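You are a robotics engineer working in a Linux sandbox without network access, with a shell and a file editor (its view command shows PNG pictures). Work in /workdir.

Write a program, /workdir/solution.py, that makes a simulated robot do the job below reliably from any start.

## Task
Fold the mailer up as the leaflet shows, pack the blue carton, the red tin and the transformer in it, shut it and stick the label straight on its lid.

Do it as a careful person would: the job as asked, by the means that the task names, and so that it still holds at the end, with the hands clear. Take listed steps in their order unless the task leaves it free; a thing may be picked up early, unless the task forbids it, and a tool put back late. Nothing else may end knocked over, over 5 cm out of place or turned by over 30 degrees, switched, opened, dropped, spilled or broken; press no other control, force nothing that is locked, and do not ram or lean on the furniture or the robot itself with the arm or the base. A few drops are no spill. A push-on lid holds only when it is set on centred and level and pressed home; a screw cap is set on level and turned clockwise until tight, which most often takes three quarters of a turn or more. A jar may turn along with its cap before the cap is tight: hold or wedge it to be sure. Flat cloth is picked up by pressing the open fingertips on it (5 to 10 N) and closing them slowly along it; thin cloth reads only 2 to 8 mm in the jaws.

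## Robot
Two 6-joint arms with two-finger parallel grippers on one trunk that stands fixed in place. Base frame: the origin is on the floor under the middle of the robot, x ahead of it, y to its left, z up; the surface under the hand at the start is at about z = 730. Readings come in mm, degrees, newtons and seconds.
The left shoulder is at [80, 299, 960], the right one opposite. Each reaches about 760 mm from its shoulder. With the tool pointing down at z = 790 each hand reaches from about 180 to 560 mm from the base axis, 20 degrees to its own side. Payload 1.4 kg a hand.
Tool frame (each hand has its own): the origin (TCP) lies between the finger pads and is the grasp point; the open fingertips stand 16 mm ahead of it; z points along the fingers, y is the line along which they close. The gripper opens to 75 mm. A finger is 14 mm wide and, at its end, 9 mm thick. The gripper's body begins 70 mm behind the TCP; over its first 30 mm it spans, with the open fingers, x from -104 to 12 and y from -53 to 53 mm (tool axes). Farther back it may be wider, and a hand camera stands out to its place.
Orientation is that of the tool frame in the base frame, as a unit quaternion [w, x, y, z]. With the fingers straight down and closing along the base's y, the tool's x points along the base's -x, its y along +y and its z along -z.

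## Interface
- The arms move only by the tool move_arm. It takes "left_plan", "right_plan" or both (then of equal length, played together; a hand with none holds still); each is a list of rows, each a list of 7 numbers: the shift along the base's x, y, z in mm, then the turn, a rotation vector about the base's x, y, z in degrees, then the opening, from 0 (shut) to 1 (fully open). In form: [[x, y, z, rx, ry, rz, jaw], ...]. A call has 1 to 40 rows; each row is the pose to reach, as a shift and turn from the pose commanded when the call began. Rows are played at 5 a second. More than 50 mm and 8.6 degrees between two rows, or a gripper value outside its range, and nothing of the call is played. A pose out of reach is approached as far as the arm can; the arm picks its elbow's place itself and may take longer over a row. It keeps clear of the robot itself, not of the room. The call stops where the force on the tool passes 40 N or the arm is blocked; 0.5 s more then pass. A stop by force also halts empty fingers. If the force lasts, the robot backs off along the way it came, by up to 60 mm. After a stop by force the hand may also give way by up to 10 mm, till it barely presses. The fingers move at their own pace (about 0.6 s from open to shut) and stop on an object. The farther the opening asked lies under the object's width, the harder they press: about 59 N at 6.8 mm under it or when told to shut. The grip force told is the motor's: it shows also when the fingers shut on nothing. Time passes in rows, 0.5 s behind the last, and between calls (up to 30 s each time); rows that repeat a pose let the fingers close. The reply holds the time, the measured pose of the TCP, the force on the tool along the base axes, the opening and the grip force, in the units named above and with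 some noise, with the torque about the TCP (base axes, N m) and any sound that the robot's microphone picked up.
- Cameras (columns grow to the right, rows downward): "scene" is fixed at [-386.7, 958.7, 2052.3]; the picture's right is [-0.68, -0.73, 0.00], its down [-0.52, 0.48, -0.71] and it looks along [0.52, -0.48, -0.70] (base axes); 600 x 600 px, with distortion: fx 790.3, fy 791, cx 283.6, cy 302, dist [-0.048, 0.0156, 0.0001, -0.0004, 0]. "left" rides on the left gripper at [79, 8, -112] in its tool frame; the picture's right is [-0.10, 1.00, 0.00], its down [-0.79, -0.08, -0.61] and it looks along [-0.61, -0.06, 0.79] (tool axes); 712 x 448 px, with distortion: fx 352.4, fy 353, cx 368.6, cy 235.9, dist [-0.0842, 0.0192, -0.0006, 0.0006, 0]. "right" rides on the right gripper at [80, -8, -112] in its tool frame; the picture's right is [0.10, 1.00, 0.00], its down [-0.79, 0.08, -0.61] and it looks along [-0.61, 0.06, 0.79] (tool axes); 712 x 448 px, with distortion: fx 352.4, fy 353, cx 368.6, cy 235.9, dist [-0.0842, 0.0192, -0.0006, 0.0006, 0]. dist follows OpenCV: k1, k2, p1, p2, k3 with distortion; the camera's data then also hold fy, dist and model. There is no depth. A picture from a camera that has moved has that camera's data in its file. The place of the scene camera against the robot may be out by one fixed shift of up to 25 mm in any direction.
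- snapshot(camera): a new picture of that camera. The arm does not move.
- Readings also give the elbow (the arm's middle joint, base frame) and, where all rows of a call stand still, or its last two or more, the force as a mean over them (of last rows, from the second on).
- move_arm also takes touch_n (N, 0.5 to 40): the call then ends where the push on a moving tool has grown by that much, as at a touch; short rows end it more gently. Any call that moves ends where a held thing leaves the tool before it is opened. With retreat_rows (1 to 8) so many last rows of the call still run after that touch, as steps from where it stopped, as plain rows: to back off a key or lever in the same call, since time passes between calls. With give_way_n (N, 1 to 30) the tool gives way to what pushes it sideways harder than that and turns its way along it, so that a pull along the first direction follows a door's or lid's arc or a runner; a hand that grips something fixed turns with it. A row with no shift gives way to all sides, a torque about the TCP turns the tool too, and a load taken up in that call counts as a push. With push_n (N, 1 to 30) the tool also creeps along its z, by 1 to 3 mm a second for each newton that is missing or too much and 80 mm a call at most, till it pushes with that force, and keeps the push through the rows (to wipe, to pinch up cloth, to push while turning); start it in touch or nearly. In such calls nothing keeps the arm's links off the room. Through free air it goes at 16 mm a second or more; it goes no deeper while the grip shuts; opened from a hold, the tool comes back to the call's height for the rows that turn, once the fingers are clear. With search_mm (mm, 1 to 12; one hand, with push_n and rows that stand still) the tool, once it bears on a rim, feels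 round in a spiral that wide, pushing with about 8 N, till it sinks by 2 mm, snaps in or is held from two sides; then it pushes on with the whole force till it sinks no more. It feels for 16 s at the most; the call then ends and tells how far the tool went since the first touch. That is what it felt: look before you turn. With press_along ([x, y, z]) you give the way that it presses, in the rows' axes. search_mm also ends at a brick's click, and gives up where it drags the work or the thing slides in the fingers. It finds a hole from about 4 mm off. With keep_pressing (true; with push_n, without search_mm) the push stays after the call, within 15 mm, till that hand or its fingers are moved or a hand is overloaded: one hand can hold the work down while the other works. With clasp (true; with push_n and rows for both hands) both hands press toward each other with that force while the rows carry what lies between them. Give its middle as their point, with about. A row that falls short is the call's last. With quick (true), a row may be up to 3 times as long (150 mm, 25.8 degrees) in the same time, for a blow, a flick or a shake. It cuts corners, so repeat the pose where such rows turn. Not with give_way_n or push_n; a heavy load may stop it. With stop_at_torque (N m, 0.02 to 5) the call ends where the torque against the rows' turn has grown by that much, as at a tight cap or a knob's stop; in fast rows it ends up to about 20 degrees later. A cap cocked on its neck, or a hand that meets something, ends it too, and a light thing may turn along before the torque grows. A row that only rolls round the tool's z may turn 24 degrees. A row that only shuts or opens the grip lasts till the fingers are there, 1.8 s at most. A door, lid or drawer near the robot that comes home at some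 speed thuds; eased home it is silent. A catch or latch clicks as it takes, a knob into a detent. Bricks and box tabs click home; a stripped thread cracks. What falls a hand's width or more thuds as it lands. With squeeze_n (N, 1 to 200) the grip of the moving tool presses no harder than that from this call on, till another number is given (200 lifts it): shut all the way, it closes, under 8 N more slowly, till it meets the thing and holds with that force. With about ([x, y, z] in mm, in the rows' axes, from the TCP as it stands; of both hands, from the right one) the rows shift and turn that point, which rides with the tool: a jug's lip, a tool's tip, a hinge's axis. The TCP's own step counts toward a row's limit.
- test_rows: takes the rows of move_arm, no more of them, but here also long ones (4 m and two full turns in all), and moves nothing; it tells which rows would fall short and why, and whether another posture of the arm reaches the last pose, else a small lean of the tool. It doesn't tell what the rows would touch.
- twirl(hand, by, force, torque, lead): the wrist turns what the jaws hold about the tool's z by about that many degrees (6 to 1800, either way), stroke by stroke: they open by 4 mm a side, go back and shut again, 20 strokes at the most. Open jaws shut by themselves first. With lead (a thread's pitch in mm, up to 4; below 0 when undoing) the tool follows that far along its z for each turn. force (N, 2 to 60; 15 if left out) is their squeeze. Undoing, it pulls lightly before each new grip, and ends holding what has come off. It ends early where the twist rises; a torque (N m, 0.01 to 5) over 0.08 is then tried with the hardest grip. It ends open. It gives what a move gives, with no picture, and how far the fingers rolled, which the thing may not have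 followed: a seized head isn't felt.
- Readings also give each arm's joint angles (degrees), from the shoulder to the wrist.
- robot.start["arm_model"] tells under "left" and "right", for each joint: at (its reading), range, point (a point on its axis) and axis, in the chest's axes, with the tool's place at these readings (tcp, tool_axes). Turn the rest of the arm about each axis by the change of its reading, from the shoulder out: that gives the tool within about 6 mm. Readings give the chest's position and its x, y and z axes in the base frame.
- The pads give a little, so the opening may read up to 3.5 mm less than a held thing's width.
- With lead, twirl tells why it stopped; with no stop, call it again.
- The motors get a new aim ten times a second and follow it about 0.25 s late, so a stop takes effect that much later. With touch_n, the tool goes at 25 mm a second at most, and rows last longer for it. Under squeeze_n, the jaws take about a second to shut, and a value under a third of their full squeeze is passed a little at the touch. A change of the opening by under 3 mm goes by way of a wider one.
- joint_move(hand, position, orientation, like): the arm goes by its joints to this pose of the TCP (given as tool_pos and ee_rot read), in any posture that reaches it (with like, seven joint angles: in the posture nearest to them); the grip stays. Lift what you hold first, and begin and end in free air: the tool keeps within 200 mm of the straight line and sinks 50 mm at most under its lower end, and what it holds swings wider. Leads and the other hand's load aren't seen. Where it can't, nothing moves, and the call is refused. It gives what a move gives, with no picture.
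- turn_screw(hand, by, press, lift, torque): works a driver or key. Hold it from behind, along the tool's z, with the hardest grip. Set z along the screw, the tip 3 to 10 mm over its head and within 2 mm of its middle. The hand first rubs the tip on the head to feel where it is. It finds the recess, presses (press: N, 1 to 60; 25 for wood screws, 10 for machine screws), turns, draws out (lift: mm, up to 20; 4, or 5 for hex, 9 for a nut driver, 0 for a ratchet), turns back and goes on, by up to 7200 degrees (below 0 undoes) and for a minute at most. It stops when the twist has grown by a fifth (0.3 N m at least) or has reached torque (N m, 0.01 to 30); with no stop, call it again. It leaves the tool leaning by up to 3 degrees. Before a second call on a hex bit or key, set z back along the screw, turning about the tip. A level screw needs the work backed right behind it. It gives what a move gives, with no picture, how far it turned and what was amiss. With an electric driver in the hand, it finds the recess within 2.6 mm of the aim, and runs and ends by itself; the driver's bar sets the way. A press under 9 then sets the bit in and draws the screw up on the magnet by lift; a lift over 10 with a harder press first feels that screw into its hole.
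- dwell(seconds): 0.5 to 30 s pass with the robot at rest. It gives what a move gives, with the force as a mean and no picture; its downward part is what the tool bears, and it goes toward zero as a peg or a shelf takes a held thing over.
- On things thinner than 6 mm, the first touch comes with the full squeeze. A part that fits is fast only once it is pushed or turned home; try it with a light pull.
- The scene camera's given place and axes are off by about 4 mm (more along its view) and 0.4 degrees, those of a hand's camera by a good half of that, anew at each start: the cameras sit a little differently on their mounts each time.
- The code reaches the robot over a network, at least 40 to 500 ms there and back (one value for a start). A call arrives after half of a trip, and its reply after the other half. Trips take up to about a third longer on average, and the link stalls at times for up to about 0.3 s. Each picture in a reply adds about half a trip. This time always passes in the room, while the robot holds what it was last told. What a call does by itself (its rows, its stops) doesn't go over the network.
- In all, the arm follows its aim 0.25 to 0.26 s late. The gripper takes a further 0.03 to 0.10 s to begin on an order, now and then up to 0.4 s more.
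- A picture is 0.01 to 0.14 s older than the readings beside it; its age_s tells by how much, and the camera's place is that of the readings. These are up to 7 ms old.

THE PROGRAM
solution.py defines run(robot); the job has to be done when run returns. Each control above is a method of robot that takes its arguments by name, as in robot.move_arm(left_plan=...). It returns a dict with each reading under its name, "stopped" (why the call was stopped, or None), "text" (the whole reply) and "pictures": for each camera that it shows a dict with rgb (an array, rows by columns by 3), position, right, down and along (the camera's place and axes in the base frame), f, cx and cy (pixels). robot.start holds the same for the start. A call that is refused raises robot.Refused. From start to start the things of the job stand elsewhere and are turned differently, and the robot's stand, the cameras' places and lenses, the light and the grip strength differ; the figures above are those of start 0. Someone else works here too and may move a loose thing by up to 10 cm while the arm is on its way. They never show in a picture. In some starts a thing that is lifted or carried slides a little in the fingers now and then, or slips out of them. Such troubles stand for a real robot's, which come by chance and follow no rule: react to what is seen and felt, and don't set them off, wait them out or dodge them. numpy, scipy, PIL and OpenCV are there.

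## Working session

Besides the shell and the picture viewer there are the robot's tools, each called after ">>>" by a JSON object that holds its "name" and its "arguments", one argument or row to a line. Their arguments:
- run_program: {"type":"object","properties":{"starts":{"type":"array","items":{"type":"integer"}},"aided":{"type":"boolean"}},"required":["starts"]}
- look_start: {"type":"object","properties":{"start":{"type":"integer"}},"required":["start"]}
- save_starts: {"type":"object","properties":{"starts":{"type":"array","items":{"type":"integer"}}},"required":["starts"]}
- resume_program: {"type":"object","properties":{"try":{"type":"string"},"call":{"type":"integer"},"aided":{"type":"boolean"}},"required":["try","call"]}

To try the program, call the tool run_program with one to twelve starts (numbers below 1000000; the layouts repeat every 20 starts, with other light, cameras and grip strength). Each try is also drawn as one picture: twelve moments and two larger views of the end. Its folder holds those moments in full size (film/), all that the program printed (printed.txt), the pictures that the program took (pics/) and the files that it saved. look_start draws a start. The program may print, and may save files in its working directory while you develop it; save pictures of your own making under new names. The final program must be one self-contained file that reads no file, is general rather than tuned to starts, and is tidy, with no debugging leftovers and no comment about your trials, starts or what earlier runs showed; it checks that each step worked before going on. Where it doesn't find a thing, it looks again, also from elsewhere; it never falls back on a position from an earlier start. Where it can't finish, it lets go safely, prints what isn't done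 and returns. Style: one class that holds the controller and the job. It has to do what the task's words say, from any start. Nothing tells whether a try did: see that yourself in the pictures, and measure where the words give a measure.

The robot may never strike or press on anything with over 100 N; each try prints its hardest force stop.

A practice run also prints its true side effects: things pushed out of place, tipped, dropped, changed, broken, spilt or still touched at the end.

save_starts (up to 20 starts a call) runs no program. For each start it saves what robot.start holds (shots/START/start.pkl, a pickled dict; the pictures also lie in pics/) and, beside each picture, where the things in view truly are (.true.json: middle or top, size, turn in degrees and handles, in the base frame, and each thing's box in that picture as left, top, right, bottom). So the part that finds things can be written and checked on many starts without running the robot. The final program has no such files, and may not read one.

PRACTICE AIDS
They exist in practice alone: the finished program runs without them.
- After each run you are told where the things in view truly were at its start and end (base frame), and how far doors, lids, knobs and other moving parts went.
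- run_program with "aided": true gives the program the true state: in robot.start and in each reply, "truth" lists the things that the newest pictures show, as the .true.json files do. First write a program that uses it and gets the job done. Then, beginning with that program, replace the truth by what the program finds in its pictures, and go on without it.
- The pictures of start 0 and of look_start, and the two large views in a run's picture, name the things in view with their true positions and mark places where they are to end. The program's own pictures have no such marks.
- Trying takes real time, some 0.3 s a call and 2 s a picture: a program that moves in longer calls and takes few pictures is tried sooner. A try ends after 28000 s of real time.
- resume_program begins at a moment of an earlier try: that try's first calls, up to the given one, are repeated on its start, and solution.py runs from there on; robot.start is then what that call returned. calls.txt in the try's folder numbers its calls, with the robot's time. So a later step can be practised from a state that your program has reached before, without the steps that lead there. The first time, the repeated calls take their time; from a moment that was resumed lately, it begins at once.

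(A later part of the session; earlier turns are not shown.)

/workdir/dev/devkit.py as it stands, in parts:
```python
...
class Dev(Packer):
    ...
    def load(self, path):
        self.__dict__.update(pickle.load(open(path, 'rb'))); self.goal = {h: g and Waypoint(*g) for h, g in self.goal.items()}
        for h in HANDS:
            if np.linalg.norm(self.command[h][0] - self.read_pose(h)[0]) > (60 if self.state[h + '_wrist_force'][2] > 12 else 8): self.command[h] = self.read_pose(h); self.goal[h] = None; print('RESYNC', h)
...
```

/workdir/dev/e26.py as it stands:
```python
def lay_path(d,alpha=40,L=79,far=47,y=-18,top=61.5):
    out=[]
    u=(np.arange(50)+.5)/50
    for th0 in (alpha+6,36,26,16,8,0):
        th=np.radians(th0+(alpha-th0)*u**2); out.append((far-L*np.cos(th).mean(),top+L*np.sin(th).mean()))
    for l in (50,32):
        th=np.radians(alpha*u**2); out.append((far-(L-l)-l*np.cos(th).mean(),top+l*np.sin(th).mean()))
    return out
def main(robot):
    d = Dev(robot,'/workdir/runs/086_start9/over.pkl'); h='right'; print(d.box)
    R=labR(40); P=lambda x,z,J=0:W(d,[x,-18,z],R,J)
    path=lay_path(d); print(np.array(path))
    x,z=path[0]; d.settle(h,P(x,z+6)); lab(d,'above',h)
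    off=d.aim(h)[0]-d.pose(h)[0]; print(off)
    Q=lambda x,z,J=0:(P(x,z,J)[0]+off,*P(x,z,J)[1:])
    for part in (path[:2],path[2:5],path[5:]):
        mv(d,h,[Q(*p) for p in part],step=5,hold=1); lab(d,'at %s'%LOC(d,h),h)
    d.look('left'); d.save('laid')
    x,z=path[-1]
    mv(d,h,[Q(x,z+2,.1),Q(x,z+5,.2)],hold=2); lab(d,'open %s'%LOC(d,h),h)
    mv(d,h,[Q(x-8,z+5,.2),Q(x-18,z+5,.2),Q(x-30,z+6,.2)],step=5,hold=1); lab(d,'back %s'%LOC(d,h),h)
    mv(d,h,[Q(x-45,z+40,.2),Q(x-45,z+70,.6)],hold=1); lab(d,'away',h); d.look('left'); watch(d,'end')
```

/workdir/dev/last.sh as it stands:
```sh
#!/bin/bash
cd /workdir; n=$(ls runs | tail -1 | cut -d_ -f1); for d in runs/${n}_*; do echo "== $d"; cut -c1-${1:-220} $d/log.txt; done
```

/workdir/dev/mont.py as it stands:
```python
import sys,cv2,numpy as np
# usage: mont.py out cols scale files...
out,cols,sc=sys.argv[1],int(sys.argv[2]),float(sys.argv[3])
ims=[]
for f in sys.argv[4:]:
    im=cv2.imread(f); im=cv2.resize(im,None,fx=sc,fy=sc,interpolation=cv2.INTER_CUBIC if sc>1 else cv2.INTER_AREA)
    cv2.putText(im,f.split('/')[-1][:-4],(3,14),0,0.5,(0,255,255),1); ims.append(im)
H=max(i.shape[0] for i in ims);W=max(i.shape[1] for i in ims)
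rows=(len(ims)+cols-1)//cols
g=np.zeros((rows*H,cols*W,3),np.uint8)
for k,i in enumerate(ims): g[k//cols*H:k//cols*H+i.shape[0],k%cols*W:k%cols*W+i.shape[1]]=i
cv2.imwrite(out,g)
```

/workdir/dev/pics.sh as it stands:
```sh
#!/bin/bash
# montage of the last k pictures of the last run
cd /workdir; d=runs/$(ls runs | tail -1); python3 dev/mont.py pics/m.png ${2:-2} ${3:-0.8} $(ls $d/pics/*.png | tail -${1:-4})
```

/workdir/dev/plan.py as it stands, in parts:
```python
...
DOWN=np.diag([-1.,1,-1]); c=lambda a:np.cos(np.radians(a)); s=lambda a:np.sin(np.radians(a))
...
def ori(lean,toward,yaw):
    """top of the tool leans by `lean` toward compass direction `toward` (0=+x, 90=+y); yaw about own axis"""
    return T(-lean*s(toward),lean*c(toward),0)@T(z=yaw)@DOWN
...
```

```bash
cd /workdir; dev/last.sh 260; dev/pics.sh 9 3 0.6
```

```text
== runs/087_start9
[348.6  48.3   6. ]
[[ -9.8 116.4]
 [-15.8 109.4]
 [-20.8 101.7]
 [-24.6  93.4]
 [-26.8  86.4]
 [-28.2  79.3]
 [-29.6  72.7]
 [-30.5  68.7]]
   above #263 {'centre': [360.0, 33.0, 841.0], 'size': [70.0, 90.0, 0.0], 'yaw': -84.0, 'tilt': 45, 'foot_top_z': [810.0, 873.0]} w0.0 g53 [-0.4, -0.1, 0.2]
[5.7 1.8 2.4]
   at [-13.3 -18.4 110.1] #265 {'centre': [360.0, 31.0, 831.0], 'size': [70.0, 90.0, 0.0], 'yaw': -84.0, 'tilt': 42, 'foot_top_z': [802.0, 861.0]} w0.0 g54 [1.2, -0.3, 1.2]
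   at [-26.4 -17.3  85. ] #267 {'centre': [353.0, 31.0, 819.0], 'size': [70.0, 90.0, 0.0], 'yaw': -84.0, 'tilt': 20, 'foot_top_z': [802.0, 836.0]} w0.0 g54 [0.2, -1.5, 1.7]
   at [-28.3 -16.8  69.6] #269 {'centre': [353.0, 32.0, 811.0], 'size': [70.0, 90.0, 0.0], 'yaw': -84.0, 'tilt': 1, 'foot_top_z': [800.0, 821.0]} w0.0 g53 [1.2, 1.5, 0.2]
saved laid call 271 clock 573.7
   open [-28.9 -16.6  71.5] #273 {'centre': [350.0, 32.0, 808.0], 'size': [70.0, 90.0, 0.0], 'yaw': -84.0, 'tilt': 10, 'foot_top_z': [801.0, 816.0]} w14.6 g0 [0.5, 1.0, -1.3]
   ! #274 right SHORT: row 7 (row 7: the arm would meet the robot's body; short by 6.0 mm and 0.0 degrees)
ABORT #274 M(342,49,742) y7 t0 lid=90.3 l err[-0.   0.2 -0. ] F[ 0.5  0.5 -0.3] r err[-5.9 -0.5  5.1] F[ 0.2  0.6 -0.5]
Traceback (most recent call last):
  File "solution.py", line 527, in run
    try: main(robot)
  File "solution.py", line 913, in main
    mv(d,h,[Q(x-8,z+5,.2),Q(x-18,z+5,.2),Q(x-30,z+6,.2)],step=5,hold=1); lab(d,'back %s'%LOC(d,h),h)
  File "solution.py", line 539, in mv
    def mv(d,h,path,**k): return d.move(**{h:path},**k)
  File "solution.py", line 173, in move
    if not self.play(rows[:40], **options):
  File "solution.py", line 599, in play2
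    ok=_play(self,rows,**o)
  File "solution.py", line 497, in play
    if not ok and getattr(self,'strict',True) and 'touch_n' not in o: self.show('ABORT', hands=HANDS); raise RuntimeError('stop')
RuntimeError: stop

real 44 s
```

View /workdir/pics/m.png

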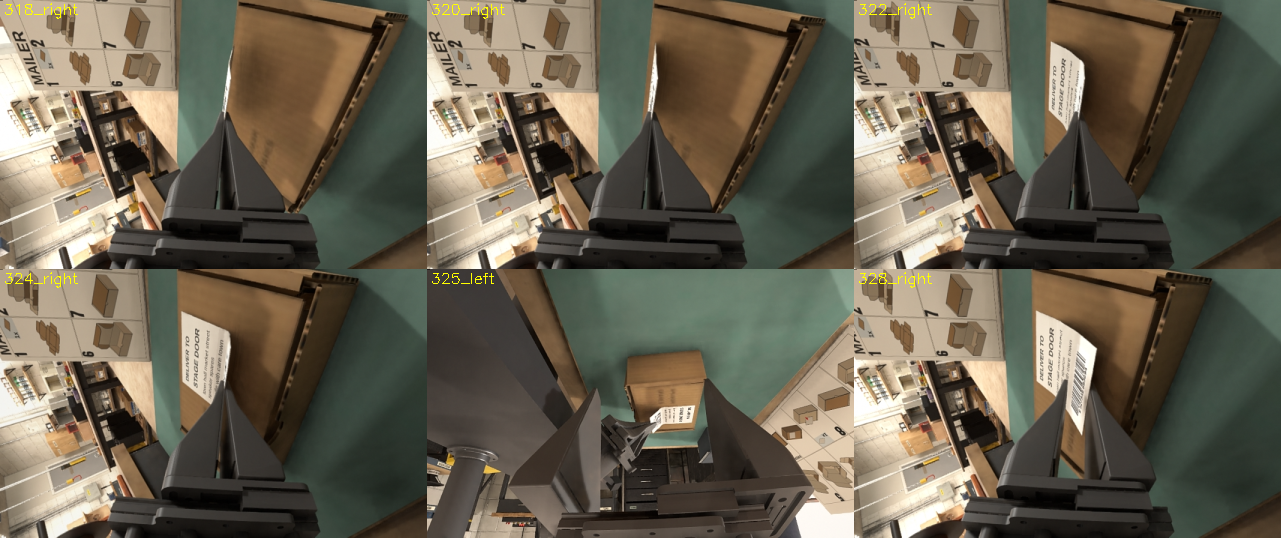

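```bash
cd /workdir; ls runs/087_start9/film; cat runs/087_start9/calls.txt | tail -8 | cut -c1-200; python3 -c "
from PIL import Image
im=Image.open('runs/087_start9/film.png'); print(im.size)"
```

```text
00_532s.png
01_532s.png
02_532s.png
03_560s.png
04_560s.png
05_560s.png
06_560s.png
07_560s.png
08_560s.png
09_577s.png
10_577s.png
11_577s.png
267 570.1 s snapshot
268 572.0 s move_arm
269 572.2 s snapshot
270 572.5 s snapshot
271 573.7 s dwell
272 575.1 s move_arm
273 575.3 s snapshot
274 577.4 s move_arm
(1280, 1000)
```

View /workdir/runs/087_start9/film.png

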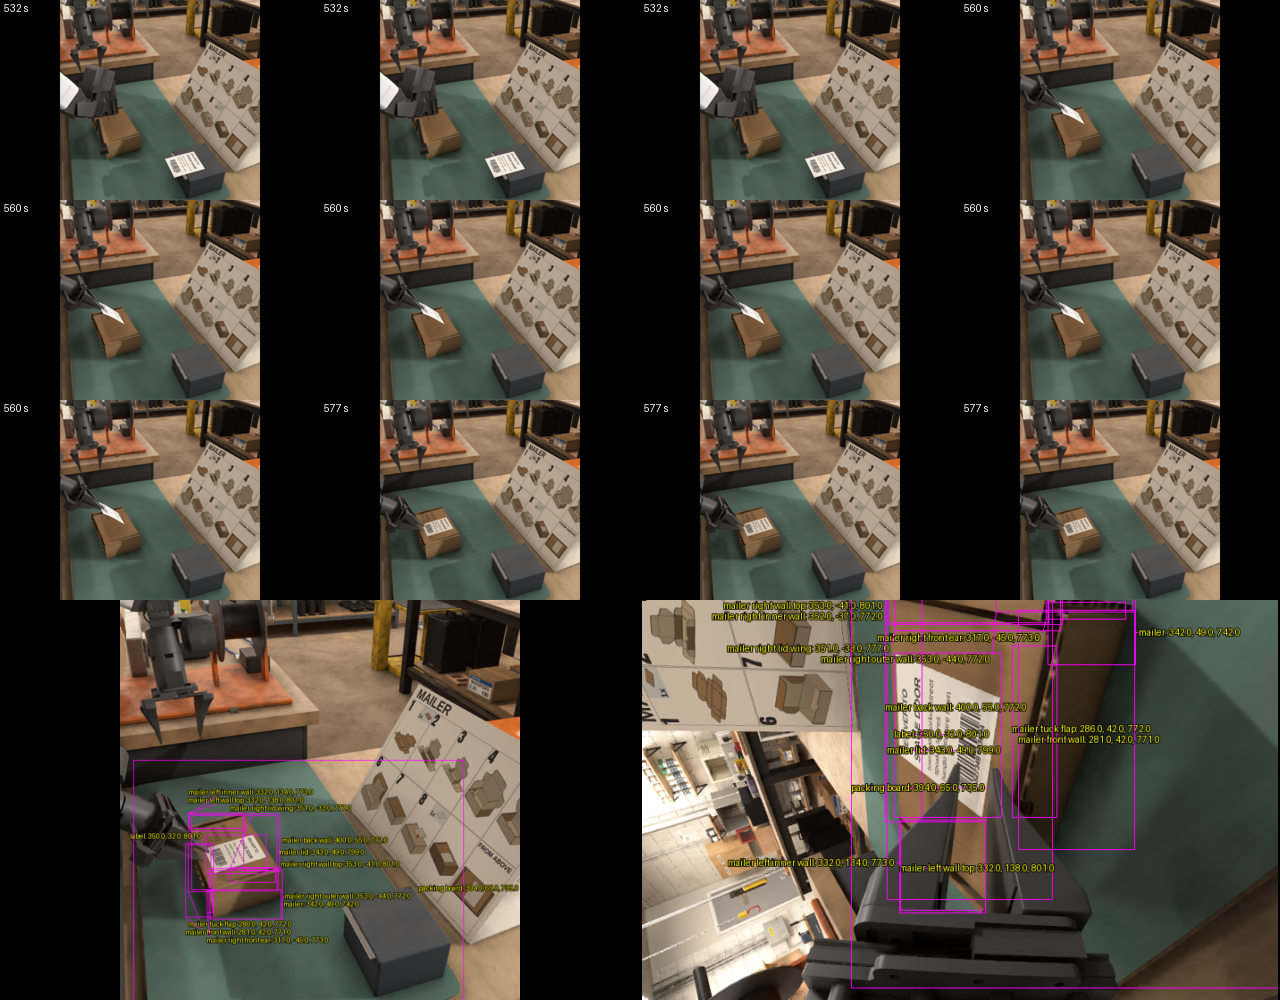

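```bash
cd /workdir; cat dev/plan.py; cat dev/off.py
```

```text
"""vectorised clearance planner. everything in the mailer frame (z above the board)."""
import numpy as np,cv2
from scipy.spatial.transform import Rotation as Ro
np.set_printoptions(precision=1,suppress=True,linewidth=170)
def T(x=0.,y=0.,z=0.): return Ro.from_rotvec([x,y,z],degrees=True).as_matrix()
DOWN=np.diag([-1.,1,-1]); c=lambda a:np.cos(np.radians(a)); s=lambda a:np.sin(np.radians(a))
U=lambda v:v/np.linalg.norm(v,axis=-1,keepdims=True)
LAY=[(316,52),(322,166),(378,175),(425,60)]
def ori(lean,toward,yaw):
    """top of the tool leans by `lean` toward compass direction `toward` (0=+x, 90=+y); yaw about own axis"""
    return T(-lean*s(toward),lean*c(toward),0)@T(z=yaw)@DOWN
def tool_spheres(jaw):
    S=[];L=[]
    for sg in(-1,1):
        y=sg*37.5*jaw
        for z,x0,th in((12.2,-7,7.5),(5,-13,8),(-3,-21,10),(-13,-31,13),(-25,-43,16),(-38,-55,19),(-52,-85,23)):
            r=th/2
            for x in np.linspace(x0+r,7-r,int((7-x0)/th)+1): S.append((x,y+sg*r,z,r)); L.append(('tip' if z>0 else 'fin')+'-+'[sg>0])
    for x in np.linspace(-91,-1,6):
        for y in np.linspace(-40,40,5): S.append((x,y,-80,15)); L.append('body')
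    for x in(-99,7):
        for y in(-48,48):
            for z in(-75,-95): S.append((x,y,z,6)); L.append('body')
    for z in(-110,-130,-151,-171): S.append((-44,0,z,33)); L.append('wrist')
    S+= [(88,0,-127,19),(60,0,-115,8),(35,0,-105,8),(10,0,-100,10)]; L+=['cam']*4
    return np.array(S),L
def arm(hand,M,pos,R,jaw):
    """pos (N,3) TCP in the mailer frame, R (N,3,3). returns spheres (N,K,4), labels, joint margin (N), joints"""
    base=np.array([60-M[0],(300 if hand=='left' else -300)-M[1],219.])
    W=pos+R@np.array([-44,0,-166.]); t=R[:,:,2]
    r=W-base; r[:,2]=0; r=U(r); n=np.cross([0,0,1.],r); Z=np.array([0,0,1.])
    l=U(t-np.sum(t*n,1,keepdims=True)*n); u=np.cross(l,n)
    j6=90+np.degrees(np.arcsin(np.clip(np.sum(t*n,1),-1,1)))
    J5=W-74*l; Sh=base+20*r; d=J5-Sh; a=np.sum(d*r,1); b=d[:,2]; D=np.hypot(a,b)
    ce=(D**2-264**2-252.2**2)/(2*264*252.2); el=np.arccos(np.clip(ce,-1,1))
    j2=np.arctan2(a,b)-np.arctan2(252.2*np.sin(el),264+252.2*np.cos(el))
    E=Sh+264*(np.sin(j2)[:,None]*r+np.cos(j2)[:,None]*Z)
    j5=(np.degrees(np.arctan2(np.sum(l*r,1),l[:,2])-j2-el)-13.76+180)%360-180
    j7=np.degrees(np.arctan2(np.sum(np.cross(-R[:,:,0],u)*t,1),np.sum(-R[:,:,0]*u,1)))
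    j4=np.degrees(el)+13.76
    marg=np.min([88-abs(j5),88-abs(j6-90),118-abs(j7),j4-35,175-j4],0)
    S,L=tool_spheres(jaw); out=[np.concatenate([pos[:,None]+np.einsum('nij,kj->nki',R,S[:,:3]),np.broadcast_to(S[None,:,3:],(len(pos),len(S),1))],2)]; L=list(L)
    def add(a,b,rad,k,name):
        w=np.linspace(0,1,k)[None,:,None]; P=a[:,None]*(1-w)+b[:,None]*w
        out.append(np.concatenate([P,np.full(P.shape[:2]+(1,),rad)],2)); L.extend([name]*k)
    add(W+45*u,W+80*u,31,3,'motor'); add(W+60*u,J5+10*u,28,3,'link4'); add(J5-12*n,J5+12*n,34,2,'j5'); add(J5,E,30,8,'fore')
    return np.concatenate(out,1),np.array(L),marg,np.stack([np.degrees(j2),j4,j5,j6,j7],1)
def boxd(S,lo,hi):
    q=np.maximum(np.array(lo)-S[...,:3],S[...,:3]-np.array(hi))
    return np.linalg.norm(np.maximum(q,0),axis=-1)+np.minimum(q.max(-1),0)-S[...,3]
def rect(x0,x1,y0,y1): return [(x0,y0),(x1,y0),(x1,y1),(x0,y1)]
PAN={'floor':(None,None,None,rect(-59,59,-93,93)),'F':('floor',(-59,0),(0,1,0),rect(-117.5,-59,-90,90)),'B':('floor',(59,0),(0,-1,0),rect(59,117.5,-90,90)),
 'lid':('B',(117.5,0),(0,-1,0),rect(117.5,232,-82,82)),'flap':('lid',(232,0),(0,-1,0),[(232,-78),(270,-78),(284,-62),(284,62),(270,78),(232,78)])}
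for k,g in(('L',1),('R',-1)):
    m=lambda P,sx=1:[(sx*x,g*y) for x,y in P]; ear=[(62,90),(115.5,90),(113.5,120),(99.5,146),(62,146)]
    PAN['eF'+k]=('F',(0,90*g),(g,0,0),m(ear,-1)); PAN['eB'+k]=('B',(0,90*g),(g,0,0),m(ear))
    PAN['w'+k]=('lid',(0,82*g),(g,0,0),m([(119,82),(226,82),(208,132),(168,132),(137,113),(122,94)]))
    PAN['o'+k]=('floor',(0,93*g),(g,0,0),m(rect(-60.5,60.5,93,151.5))); PAN['t'+k]=('o'+k,(0,151.5*g),(g,0,0),m(rect(-57,57,151.5,158.5))); PAN['i'+k]=('t'+k,(0,158.5*g),(g,0,0),m(rect(-55,55,158.5,216)))
def frames(A):
    F={}
    for k,(par,piv,ax,_) in PAN.items():
        if par is None: F[k]=(np.eye(3),np.zeros(3)); continue
        R=T(*(np.array(ax)*A.get(k,0))); p=np.array([*piv,1.3]); R0,t0=F[par]; F[k]=(R0@R,R0@(p-R@p)+t0)
    if 'root' in A:
        R0,t0=F[A['root']]; F={k:(R0.T@R,R0.T@(t-t0)) for k,(R,t) in F.items()}
    return F
def on(k,A,p): R,t=frames(A)[k]; return R@np.array(p,float)+t
def paneld(S,k,fr,side=None):
    R,t=fr[k]; P=(S[...,:3]-t)@R; V=np.array(PAN[k][3],float); E=np.roll(V,-1,0)-V
    N=U(E[:,::-1]*[1,-1]); N*=np.sign(np.sum((V-V.mean(0))*N,1))[:,None]
    d=(P[...,:2]@N.T-np.sum(V*N,1)).max(-1); z=abs(P[...,2]-1.3)-1.3
    if side is not None: z=np.where((side!=0)&(z<25),side*(P[...,2]-1.3)-1.3,z)
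    return np.hypot(np.maximum(d,0),np.maximum(z,0))+np.minimum(np.maximum(d,z),0)-S[...,3]
SHIFT=np.zeros(2)
def clear(hand,pt,R,A,jaw=0.,local=(0,0,16),work=(),lay=LAY,other=None,goods=False):
    """dict of clearances (N,) for orientations R with tool point `local` at pt. work: panels the fingers may touch"""
    R=np.asarray(R).reshape(-1,3,3); pos=np.array(pt,float)-R@np.array(local,float); fr=frames(A); out={}
    def put(k,v): out[k]=np.minimum(out.get(k,999),v)
    for i,M in enumerate(lay):
        M=M+SHIFT; S,L,m,J=arm(hand,M,pos,R,jaw); put('joint',m*1.5); S0=S; SR=S+[*SHIFT,0,0]
        tip=np.char.startswith(L,'tip'); fin=np.char.startswith(L,'fin')
        sel=np.ones(len(L),bool) if i==0 else np.isin(L,['motor','link4','j5','fore'])
        put('shelf',boxd(S,[-500,-900,49],[165-M[0],900,134]).min(1)+5)
        put('feeder',np.minimum(boxd(SR[:,sel],[146,-335,0],[266,-215,75]),boxd(SR[:,sel],[123,-310,73],[213,-240,77])).min(1))
        put('bench',np.minimum(boxd(SR[:,sel],[-500,378,-50],[325,900,138]),boxd(SR[:,sel],[-400,490,0],[300,900,450])).min(1)-4)
        put('leaflet',((300-SR[:,sel,0])*c(35)+(S[:,sel,2]+11)*s(35)-S[:,sel,3]).min(1))
        put('board',(S[...,2]-S[...,3])[:,~tip&~fin].min(1)); put('boardf',(S[...,2]-S[...,3])[:,fin].min(1)+8)
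        if goods and i==0: put('goods',np.minimum(boxd(SR,[-5,232,0],[320,400,23]),boxd(SR,[95,160,0],[320,400,23])).min(1)+2)
        for k in PAN:
            if i==0:
                mine=(tip|fin)&(np.char.endswith(L,'-+'[int(local[1]>0)]) if jaw>.2 else True)
                d=paneld(S,k,fr,mine*work[k] if k in work else None)
                d=d+np.where(tip,14 if k in work or abs(fr[k][0][2,2])>.999 else 6,np.where(fin,7,0))
            else: d=paneld(S[:,sel],k,fr)
            put(k,d.min(1))
        if other is not None:
            oh,op,oR,oj=other; B=arm(oh,M,np.array([op],float)-oR@[0,0,16.],oR[None],oj)[0][0]
            d2=(S[...,:3]**2).sum(-1)[...,None]+(B[:,:3]**2).sum(-1)-2*S[...,:3]@B[:,:3].T
            put('arm',(np.sqrt(np.maximum(d2,0))-S[...,3:]-B[:,3]).min((1,2))-10)
    return out
def worst(o,i=0,n=3): return ' '.join('%s %.0f'%(k,v) for v,k in sorted((v[i],k) for k,v in o.items())[:n])
def search(hand,path,leans=range(0,66,10),towards=range(0,360,20),yaws=range(-140,141,20),top=6,keep=None,**kw):
    G=[(a,b,y) for a in leans for b in (towards if a else [0]) for y in yaws]
    if keep: G=[g for g in G if keep(ori(*g))]
    R=np.array([ori(*g) for g in G]); tot={}
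    for st in path:
        k2=dict(kw); k2.update(st[2] if len(st)>2 else {})
        for k,v in clear(hand,st[0],R,st[1],**k2).items(): tot[k]=np.minimum(tot.get(k,999),v)
    sc=np.min(list(tot.values()),0)
    for i in np.argsort(-sc)[:top]: print('  ',G[i],worst(tot,i))
if __name__=='__main__':
    import sys; sys.path.insert(0,'/workdir/dev')
    from geo import Packer,Fake,Q
    p=Packer(Fake(9))
    for h,g in(('left',(40,100,-30)),('right',(30,250,60))):
        R=ori(*g); pos=np.array([10,20,30.])
        print(arm(h,(324,65),pos[None],R[None],0)[3],np.degrees(Q(p,h,pos+[324,65,741],R)))

from scipy.spatial.transform import Slerp
def mixR(keys,a):
    xs=sorted(keys); return Slerp(xs,Ro.from_matrix([ori(*keys[x]) for x in xs]))(np.clip(a,xs[0],xs[-1])).as_matrix()
def dp(hand,steps,leans=range(0,81,10),towards=range(0,360,15),yaws=range(-135,136,15),cap=18,turn=.25,keep=None,**kw):
    """steps: [(tag,pt,A,opts)]; best orientation sequence"""
    G=[(a,b,y) for a in leans for b in (towards if a else [0]) for y in yaws]
    if keep: G=[g for g in G if keep(g)]
    R=np.array([ori(*g) for g in G]); Q=Ro.from_matrix(R).as_quat(); cand=[]
    for st in steps:
        k2=dict(kw); k2.update(st[3] if len(st)>3 else {})
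        o=clear(hand,st[1],R,st[2],**k2); sc=np.min(list(o.values()),0); i=np.argsort(-sc)[:400]
        cand.append((i,np.maximum(cap-sc[i],0)**2/8,o))
    cost=cand[0][1]; back=[]
    for (i0,_,_),(i1,c1,_) in zip(cand,cand[1:]):
        ang=np.degrees(2*np.arccos(np.clip(abs(Q[i0]@Q[i1].T),0,1))); tot=cost[:,None]+turn*ang+.004*ang**2
        back.append(tot.argmin(0)); cost=tot.min(0)+c1
    j=[cost.argmin()]
    for b in back[::-1]: j.append(b[j[-1]])
    for st,(i,_,o),k in zip(steps,cand,j[::-1]): print('  ',st[0],G[i[k]],worst(o,i[k]))
def earpt(e,A,psi,r=42,ss=22,n=8):
    g=1 if e[2]=='L' else -1; sx=-1 if e[1]=='F' else 1
    return on(e,{**A,e:psi},(sx*(59+ss),g*(90+r),-n))
def rollpose(g,o,phi,fwd=16,x0=0,u=None,gap=0):
    """pose of the rolling hand: returns point, R, jaw, local, angles"""
    k='L' if g>0 else 'R'; A={'o'+k:o,'t'+k:phi/2,'i'+k:phi/2}; tot=o+phi
    u=np.interp(tot,[90,135,240,270],[57,47,45,38]) if u is None else u
    lam=np.interp(tot,[0,45,115,165,200,240,270],[2,15,30,35,17,5,0])
    R=T(y=-fwd)@T(x=-g*lam)@DOWN
    tip=on('i'+k,A,(x0,g*(158.5+u),-4.5))
    w=np.interp(tot,[110,150],[0,1])*np.clip(((94.3+gap-g*tip[1])-3.75*c(lam)+np.interp(tot,[150,175],[12,0]))/c(lam),0,75)
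    return tip,R,w/75,(0,-g*(w/2+3.75),12),A
ROLL=[(3,2),(8,5),(16,10),(28,18),(42,26),(56,35),(70,45),(78,55),(84,65),(88,75),(90,90),(90,110),(90,130),(90,150),(90,165),(90,180)]
def earpose(e,A,psi,r=46,ss=15):
    g=1 if e[2]=='L' else -1; back=e[1]=='B'; sx=1 if back else -1
    pitch=np.interp(psi,[30,80,150],[8,0,-20 if g>0 else -14]) if back else np.interp(psi,[30,90],[-10,-4])
    R=T(y=pitch)@(ori(26,90,np.interp(psi,[40,130],[88,70])) if g>0 else ori(51,270,90))
    w=np.interp(psi,[55,90],[30,0])
    return earpt(e,A,psi,r=np.interp(psi,[30,90],[r,r-3]),ss=ss,n=4.5),R,w/75,(5 if g>0 else -4,-sx*(w/2+3.75),14)
def rots(P):
    """(N,3) rows of pitch (about y, + = top toward +x), lean (about x, + = top toward +y), yaw"""
    P=np.atleast_2d(P); return Ro.from_euler('YXZ',P*[1,-1,1],degrees=True).as_matrix()@DOWN
def rot(*p): return rots(p)[0]
def cem(hand,keys,x0,steps,sd=15,n=90,it=14,cap=20,smooth=.01,lay=(LAY[0],LAY[1],LAY[2],LAY[3]),free=None,show=True,**kw):
    """keys: parameter values of the keyframes; steps: (u,pt,A,opts); returns keyframe (pitch,lean,yaw) rows"""
    rng=np.random.default_rng(0); mu=np.array(x0,float); sg=np.full(mu.shape,float(sd))*(1 if free is None else np.array(free)); best=(1e9,mu)
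    def ev(X):
        cost=smooth*(np.diff(X,axis=1)**2).sum((1,2))/10; outs=[]
        for u,pt,A,*o in steps:
            wt=np.array([np.interp(u,keys,e) for e in np.eye(len(keys))]); k2=dict(kw,**(o[0] if o else {}))
            R=rots(np.einsum('k,nkj->nj',wt,X)); R=k2.pop('pre',np.eye(3))@R; out=clear(hand,pt,R,A,lay=lay,**k2); outs.append(out)
            cost=cost+sum(np.maximum(cap-v,0)**3 for v in out.values())/100
        return cost,outs
    for _ in range(it):
        X=mu+sg*rng.standard_normal((n,*mu.shape)); X[0]=best[1]; X[1]=mu; cost,_=ev(X); o=np.argsort(cost); el=X[o[:n//7]]
        best=(cost[o[0]],X[o[0]]); sg=.5*sg+.5*np.sqrt(((el-mu)**2).mean(0)); mu=el.mean(0)
    X=np.round(best[1]); cost,outs=ev(X[None]); print('cost %.0f'%cost[0],{k:tuple(int(v) for v in x) for k,x in zip(keys,X)})
    if show:
        seen={}
        for st,o in zip(steps,outs):
            for k,v in o.items(): seen.setdefault(st[0],{})[k]=np.minimum(seen.get(st[0],{}).get(k,999),v)
        print('  '+' | '.join('%s: %s'%(u,worst(o,0,2)) for u,o in seen.items()))
    return X
EARS={'eBR':{-8:(20,-60,68),40:(2,-60,60),90:(-19,-50,82),150:(-24,-48,90)},'eFR':{-8:(-16,-48,86),40:(-18,-52,90),90:(-3,-52,80),150:(5,-52,76)},
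      'eBL':{-8:(12,21,84),40:(15,27,86),90:(-10,32,82),150:(-30,35,70)},'eFL':{-8:(-17,32,76),40:(-20,33,82),90:(-10,35,86),150:(1,36,87)}}
def key(K,u): return rot(*[np.interp(u,list(K),[v[j] for v in K.values()]) for j in range(3)])
def earpose(e,A,psi,r=46,ss=0):
    sx=1 if e[1]=='B' else -1; w=np.interp(psi,[25,85,100,115],[{'eBR':70,'eBL':50}.get(e,34),10,10,0])
    return earpt(e,A,psi,r=r,ss=ss+np.interp(psi,[0,70,100,150],[12,20,21,19]),n=4.5),key(EARS[e],psi),w/75,(0,-sx*(w/2+3.75),14)
def rollpose(g,a,x0=-6,gap=0):
    """a: 0..90 = the chain's rise, 90..270 = the roll"""
    k='L' if g>0 else 'R'; o=min(a,90); phi=a-o; A={'o'+k:o,'t'+k:phi/2,'i'+k:phi/2}
    u=np.interp(a,[22,55,90,240,270],[57,38,40,42,40]); n=np.interp(a,[22,55],[1.5,-4.5])
    lam=np.interp(a,[8,28,90,180,225,255,270],[2,35,30,30,17,5,0])
    R=rot(-np.interp(a,[0,120],[16,23]),g*lam,0)
    tip=on('i'+k,A,(x0,g*(158.5+u),n))
    w=np.interp(a,[110,150],[0,1])*np.clip(((94.3+gap-g*tip[1])-3.75*c(lam)+np.interp(a,[150,200],[12,0]))/c(lam),0,75)
    edge=np.interp(a,[22,55],[1,0])
    return tip,R,w/75,(7*edge,-g*(w/2+3.75+3.75*edge),12+4*edge),A
def rollpose(g,o,phi,x0=-6,gap=0):
    k='L' if g>0 else 'R'; t=min(90,phi*.75); A={'o'+k:o,'t'+k:t,'i'+k:phi-t}; a=o+phi
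    lam=np.interp(a,[60,130,180,225,255,270],[42,32,30,17,5,0])
    R=rot(-np.interp(a,[0,120],[16,23]),g*lam,0)
    tip=on('i'+k,A,(x0,g*(158.5+np.interp(a,[130,240,270],[38,42,40])),-4.5))
    w=np.interp(a,[125,160],[0,1])*np.clip(((94.3+gap-g*tip[1])-3.75*c(lam)+np.interp(a,[150,200],[12,0]))/c(lam),0,75)
    return tip,R,w/75,(0,-g*(w/2+3.75),12),A
def rollpose(g,o,phi,x0=-9,gap=0,pitch=22):
    k='L' if g>0 else 'R'; t=min(90,phi*.75); A={'o'+k:o,'t'+k:t,'i'+k:phi-t}; a=o+phi
    lam=np.interp(a,[60,130,180,225,255,270],[42,32,30,17,5,0])
    R=rot(-np.interp(a,[70,170],[8,pitch]),g*lam,0)
    tip=on('i'+k,A,(x0,g*(158.5+np.interp(a,[130,240,270],[38,42,40])),-4.5))
    w=np.interp(a,[125,160],[0,1])*np.clip(((94.3+gap-g*tip[1])-3.75*c(lam)+np.interp(a,[150,200],[12,0]))/c(lam),0,75)
    return tip,R,w/75,(0,-g*(w/2+3.75),12),A
def rollpose(g,o,phi,x0=-9,gap=0,pitch=22,lean=30):
    k='L' if g>0 else 'R'; t=min(90,phi*.75); A={'o'+k:o,'t'+k:t,'i'+k:phi-t}; a=o+phi
    lam=np.interp(a,[60,130,180,225,255,270],[lean,30,30,17,5,0])
    R=rot(-np.interp(a,[70,170],[14,pitch]),g*lam,0)
    tip=on('i'+k,A,(x0,g*(158.5+np.interp(a,[36,100,240,270],[48,38,42,40])),-4.5))
    w=np.interp(a,[125,160],[0,1])*np.clip(((94.3+gap-g*tip[1])-3.75*c(lam)+np.interp(a,[150,200],[12,0]))/c(lam),0,75)
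    return tip,R,w/75,(0,-g*(w/2+3.75),12),A
import sys,pickle;sys.path.insert(0,'/workdir/dev')
import numpy as np,cv2
np.set_printoptions(precision=1,suppress=True,linewidth=170)
class Fake:
    Refused=Exception
    def __init__(s,n): s.start=pickle.load(open(f'/workdir/shots/{n}/start.pkl','rb'))
```

```bash
cd /workdir; python3 - <<'E'
import sys; sys.path.insert(0,'dev')
from plan import *
for o in ((40,70,-95),(42,235,80)):
    e=Ro.from_matrix(ori(*o)@DOWN).as_euler('YXZ',degrees=True)*[1,-1,1]; print(o,e)
import json,pickle
for n in range(20):
    T={}
    import glob
    for f in glob.glob(f'shots/{n}/pics/*.true.json'):
        for t in json.load(open(f))['things']: T[t['name']]=t
    m=np.array(T['mailer']['centre']) if 'mailer' in T else None
    print(n,m[:2],T['mailer']['yaw']+90,' | '.join('%s %s y%d t%d'%(k[:4],(np.array(T[k]['centre'])-[m[0],m[1],741]).astype(int),(T[k]['yaw']+45)%90-45,T[k]['tilt']) for k in ('blue carton','red tin','transformer','label') if k in T))
s=pickle.load(open('shots/9/start.pkl','rb')); print(s['arm_model']['left']['range'])
E
cat runs/076_start9/log.txt | cut -c1-150 | grep -n '!' | head -20; cat runs/0*/log.txt 2>/dev/null | grep '!' | sed 's/#[0-9]*//; s/[0-9.]\+/N/g' | cut -c1-130 | sort | uniq -c | sort -rn | head -20
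```

```text
(40, 70, -95) [  16.    37.2 -100.4]
(42, 235, 80) [-27.3 -33.2  71.7]
0 [377. 174.] -1.0 blue [231 262  11] y32 t0 | red  [117 262  10] y0 t0 | tran [259 131  11] y-8 t0 | labe [ 165 -277   75] y-1 t0
1 [322. 124.] -1.0 blue [201 303  11] y-39 t0 | red  [ 90 333  10] y-7 t0 | tran [ 99 263  11] y-41 t0 | labe [ 164 -277   75] y-1 t0
2 [324.  65.] 0.0 blue [212 323  11] y13 t0 | red  [309 307   5] y26 t13 | tran [259 116  11] y-29 t0 | labe [ 168 -275   75] y0 t0
3 [422.  54.] 1.0 blue [236 290  11] y-22 t0 | red  [267 192  10] y-25 t0 | tran [ 50 302  11] y43 t0 | labe [ 173 -272   75] y1 t0
4 [374. 165.] 0.0 blue [205 214  11] y-19 t0 | red  [293 291   8] y16 t23 | tran [ 67 329  11] y-45 t0 | labe [ 168 -275   75] y0 t0
5 [324. 165.] 0.0 blue [292 342  10] y39 t15 | red  [206 237  10] y13 t0 | tran [282 218  11] y-1 t0 | labe [ 168 -275   75] y0 t0
6 [316.  61.] 0.0 blue [196 324  11] y-6 t0 | red  [274 268  10] y0 t0 | tran [271 194  11] y32 t0 | labe [ 170 -274   75] y0 t0
7 [325.  71.] 0.0 blue [ 47 313  11] y-42 t0 | red  [149 224  10] y-3 t0 | tran [298 303   7] y20 t17 | labe [ 169 -274   75] y0 t0
8 [324.  65.] 0.0 blue [ 88 289  11] y1 t0 | red  [269 171  10] y21 t0 | tran [159 193  11] y-12 t0 | labe [ 168 -275   75] y0 t0
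9 [324.  65.] 0.0 blue [221 238  11] y1 t0 | red  [ 46 264  10] y36 t0 | tran [221 304  11] y-3 t0 | labe [ 168 -275   75] y0 t0
10 [328.  58.] 0.0 blue [231 344  11] y21 t0 | red  [ 88 279  10] y4 t0 | tran [264 117  11] y8 t0 | labe [ 168 -275   75] y0 t0
11 [320.  52.] 0.0 blue [269 132  11] y2 t0 | red  [288 321   9] y-1 t26 | tran [147 196  11] y26 t0 | labe [ 169 -275   75] y0 t0
12 [324. 165.] 0.0 blue [225 336  11] y-45 t0 | red  [ 36 285  10] y14 t0 | tran [215 217  11] y8 t0 | labe [ 168 -275   75] y0 t0
13 [374. 115.] 0.0 blue [296 301   8] y9 t16 | red  [140 232  10] y-29 t0 | tran [ 75 345  11] y-9 t0 | labe [ 168 -275   75] y0 t0
14 [381. 110.] 0.0 blue [149 312  11] y21 t0 | red  [258 216  10] y-14 t0 | tran [ 56 283  11] y15 t0 | labe [ 170 -275   75] y0 t0
15 [328.  75.] -2.0 blue [ 31 298  11] y40 t0 | red  [289 270  10] y-10 t0 | tran [125 188  11] y27 t0 | labe [ 161 -280   75] y-2 t0
16 [329.  50.] 0.0 blue [150 201  11] y7 t0 | red  [264 335  10] y-8 t0 | tran [118 309  11] y-27 t0 | labe [ 166 -276   75] y0 t0
17 [324. 165.] 0.0 blue [190 308  11] y-30 t0 | red  [276 261  10] y27 t0 | tran [ 46 260  11] y29 t0 | labe [ 168 -275   75] y0 t0
18 [425.  63.] 1.0 blue [214 348  11] y12 t0 | red  [194 193  10] y-28 t0 | tran [271 137  11] y24 t0 | labe [ 175 -271   75] y1 t0
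19 [372. 172.] 0.0 blue [240 181  11] y43 t0 | red  [119 201  10] y-39 t0 | tran [ 21 280  11] y44 t0 | labe [ 167 -276   75] y0 t0
[[-148.0, 173.0], [-88.0, 118.0], [0.0, 0.0], [2.0, 175.0], [-88.0, 88.0], [2.0, 178.0], [-118.0, 118.0]]
24:   ! #161 heard: click, click
     18    ! N stops so far: N, the hardest at N N | stopped in row N (right hand): the force on the tool passed its limit at N N (the rea
      8    !  stopped in row N (right hand): the held thing left the tool
      7    ! N stops so far: N, the hardest at N N | stopped in row N (left hand): the force on the tool passed its limit at N N (the read
      7    ! N stops so far: N, the hardest at N N
      4    ! N stops so far: N
      3    ! N the left forearm leant on something, up to N N | stops so far: N
      3    ! N right SHORT: row N (row N: the arm would meet the robot's body; short by N mm and N degrees)
      3    ! N left SHORT: row N (row N: the arm would meet the robot's body; short by N mm and N degrees)
      2    ! N left SHORT: row N (row N: the arm would meet the other arm; short by N mm and N degrees)
      2    !  heard: click, click
      1    ! N the left forearm leant on something, up to N N | stops so far: N | stopped in row N (left hand): the arm was blocked (forea
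      1    ! N the left forearm leant on something, up to N N | hardest press of base, trunk or arm so far: N N | stops so far: N | stoppe
      1    ! N the left forearm leant on something, up to N N | hardest press of base, trunk or arm so far: N N | stops so far: N
      1    ! N stopped in row N (left hand): the held thing left the tool; the commanded pose is now the measured one
      1    ! N right SHORT: row N (row N: the arm would meet the other arm; short by N mm and N degrees)
      1    ! N left SHORT: row N (row N: joint N at its end (N is at the shoulder); short by N mm and N degrees)
      1    !  stopped in row N (right hand): the force on the tool passed its limit at N N (the readings are from after the stop)
      1    !  right SHORT: row N (row N: the arm would meet the robot's body; short by N mm and N degrees)
      1    !  left SHORT: row N (row N: the arm would meet the other arm; short by N mm and N degrees) | the left forearm leant on somethi
      1     t=T[name]; cen=npNarray(t['centre'])+[*OFFS[:N],N]; yaw=(t['yaw']+N)%N-N if name!='red tin' else N
```

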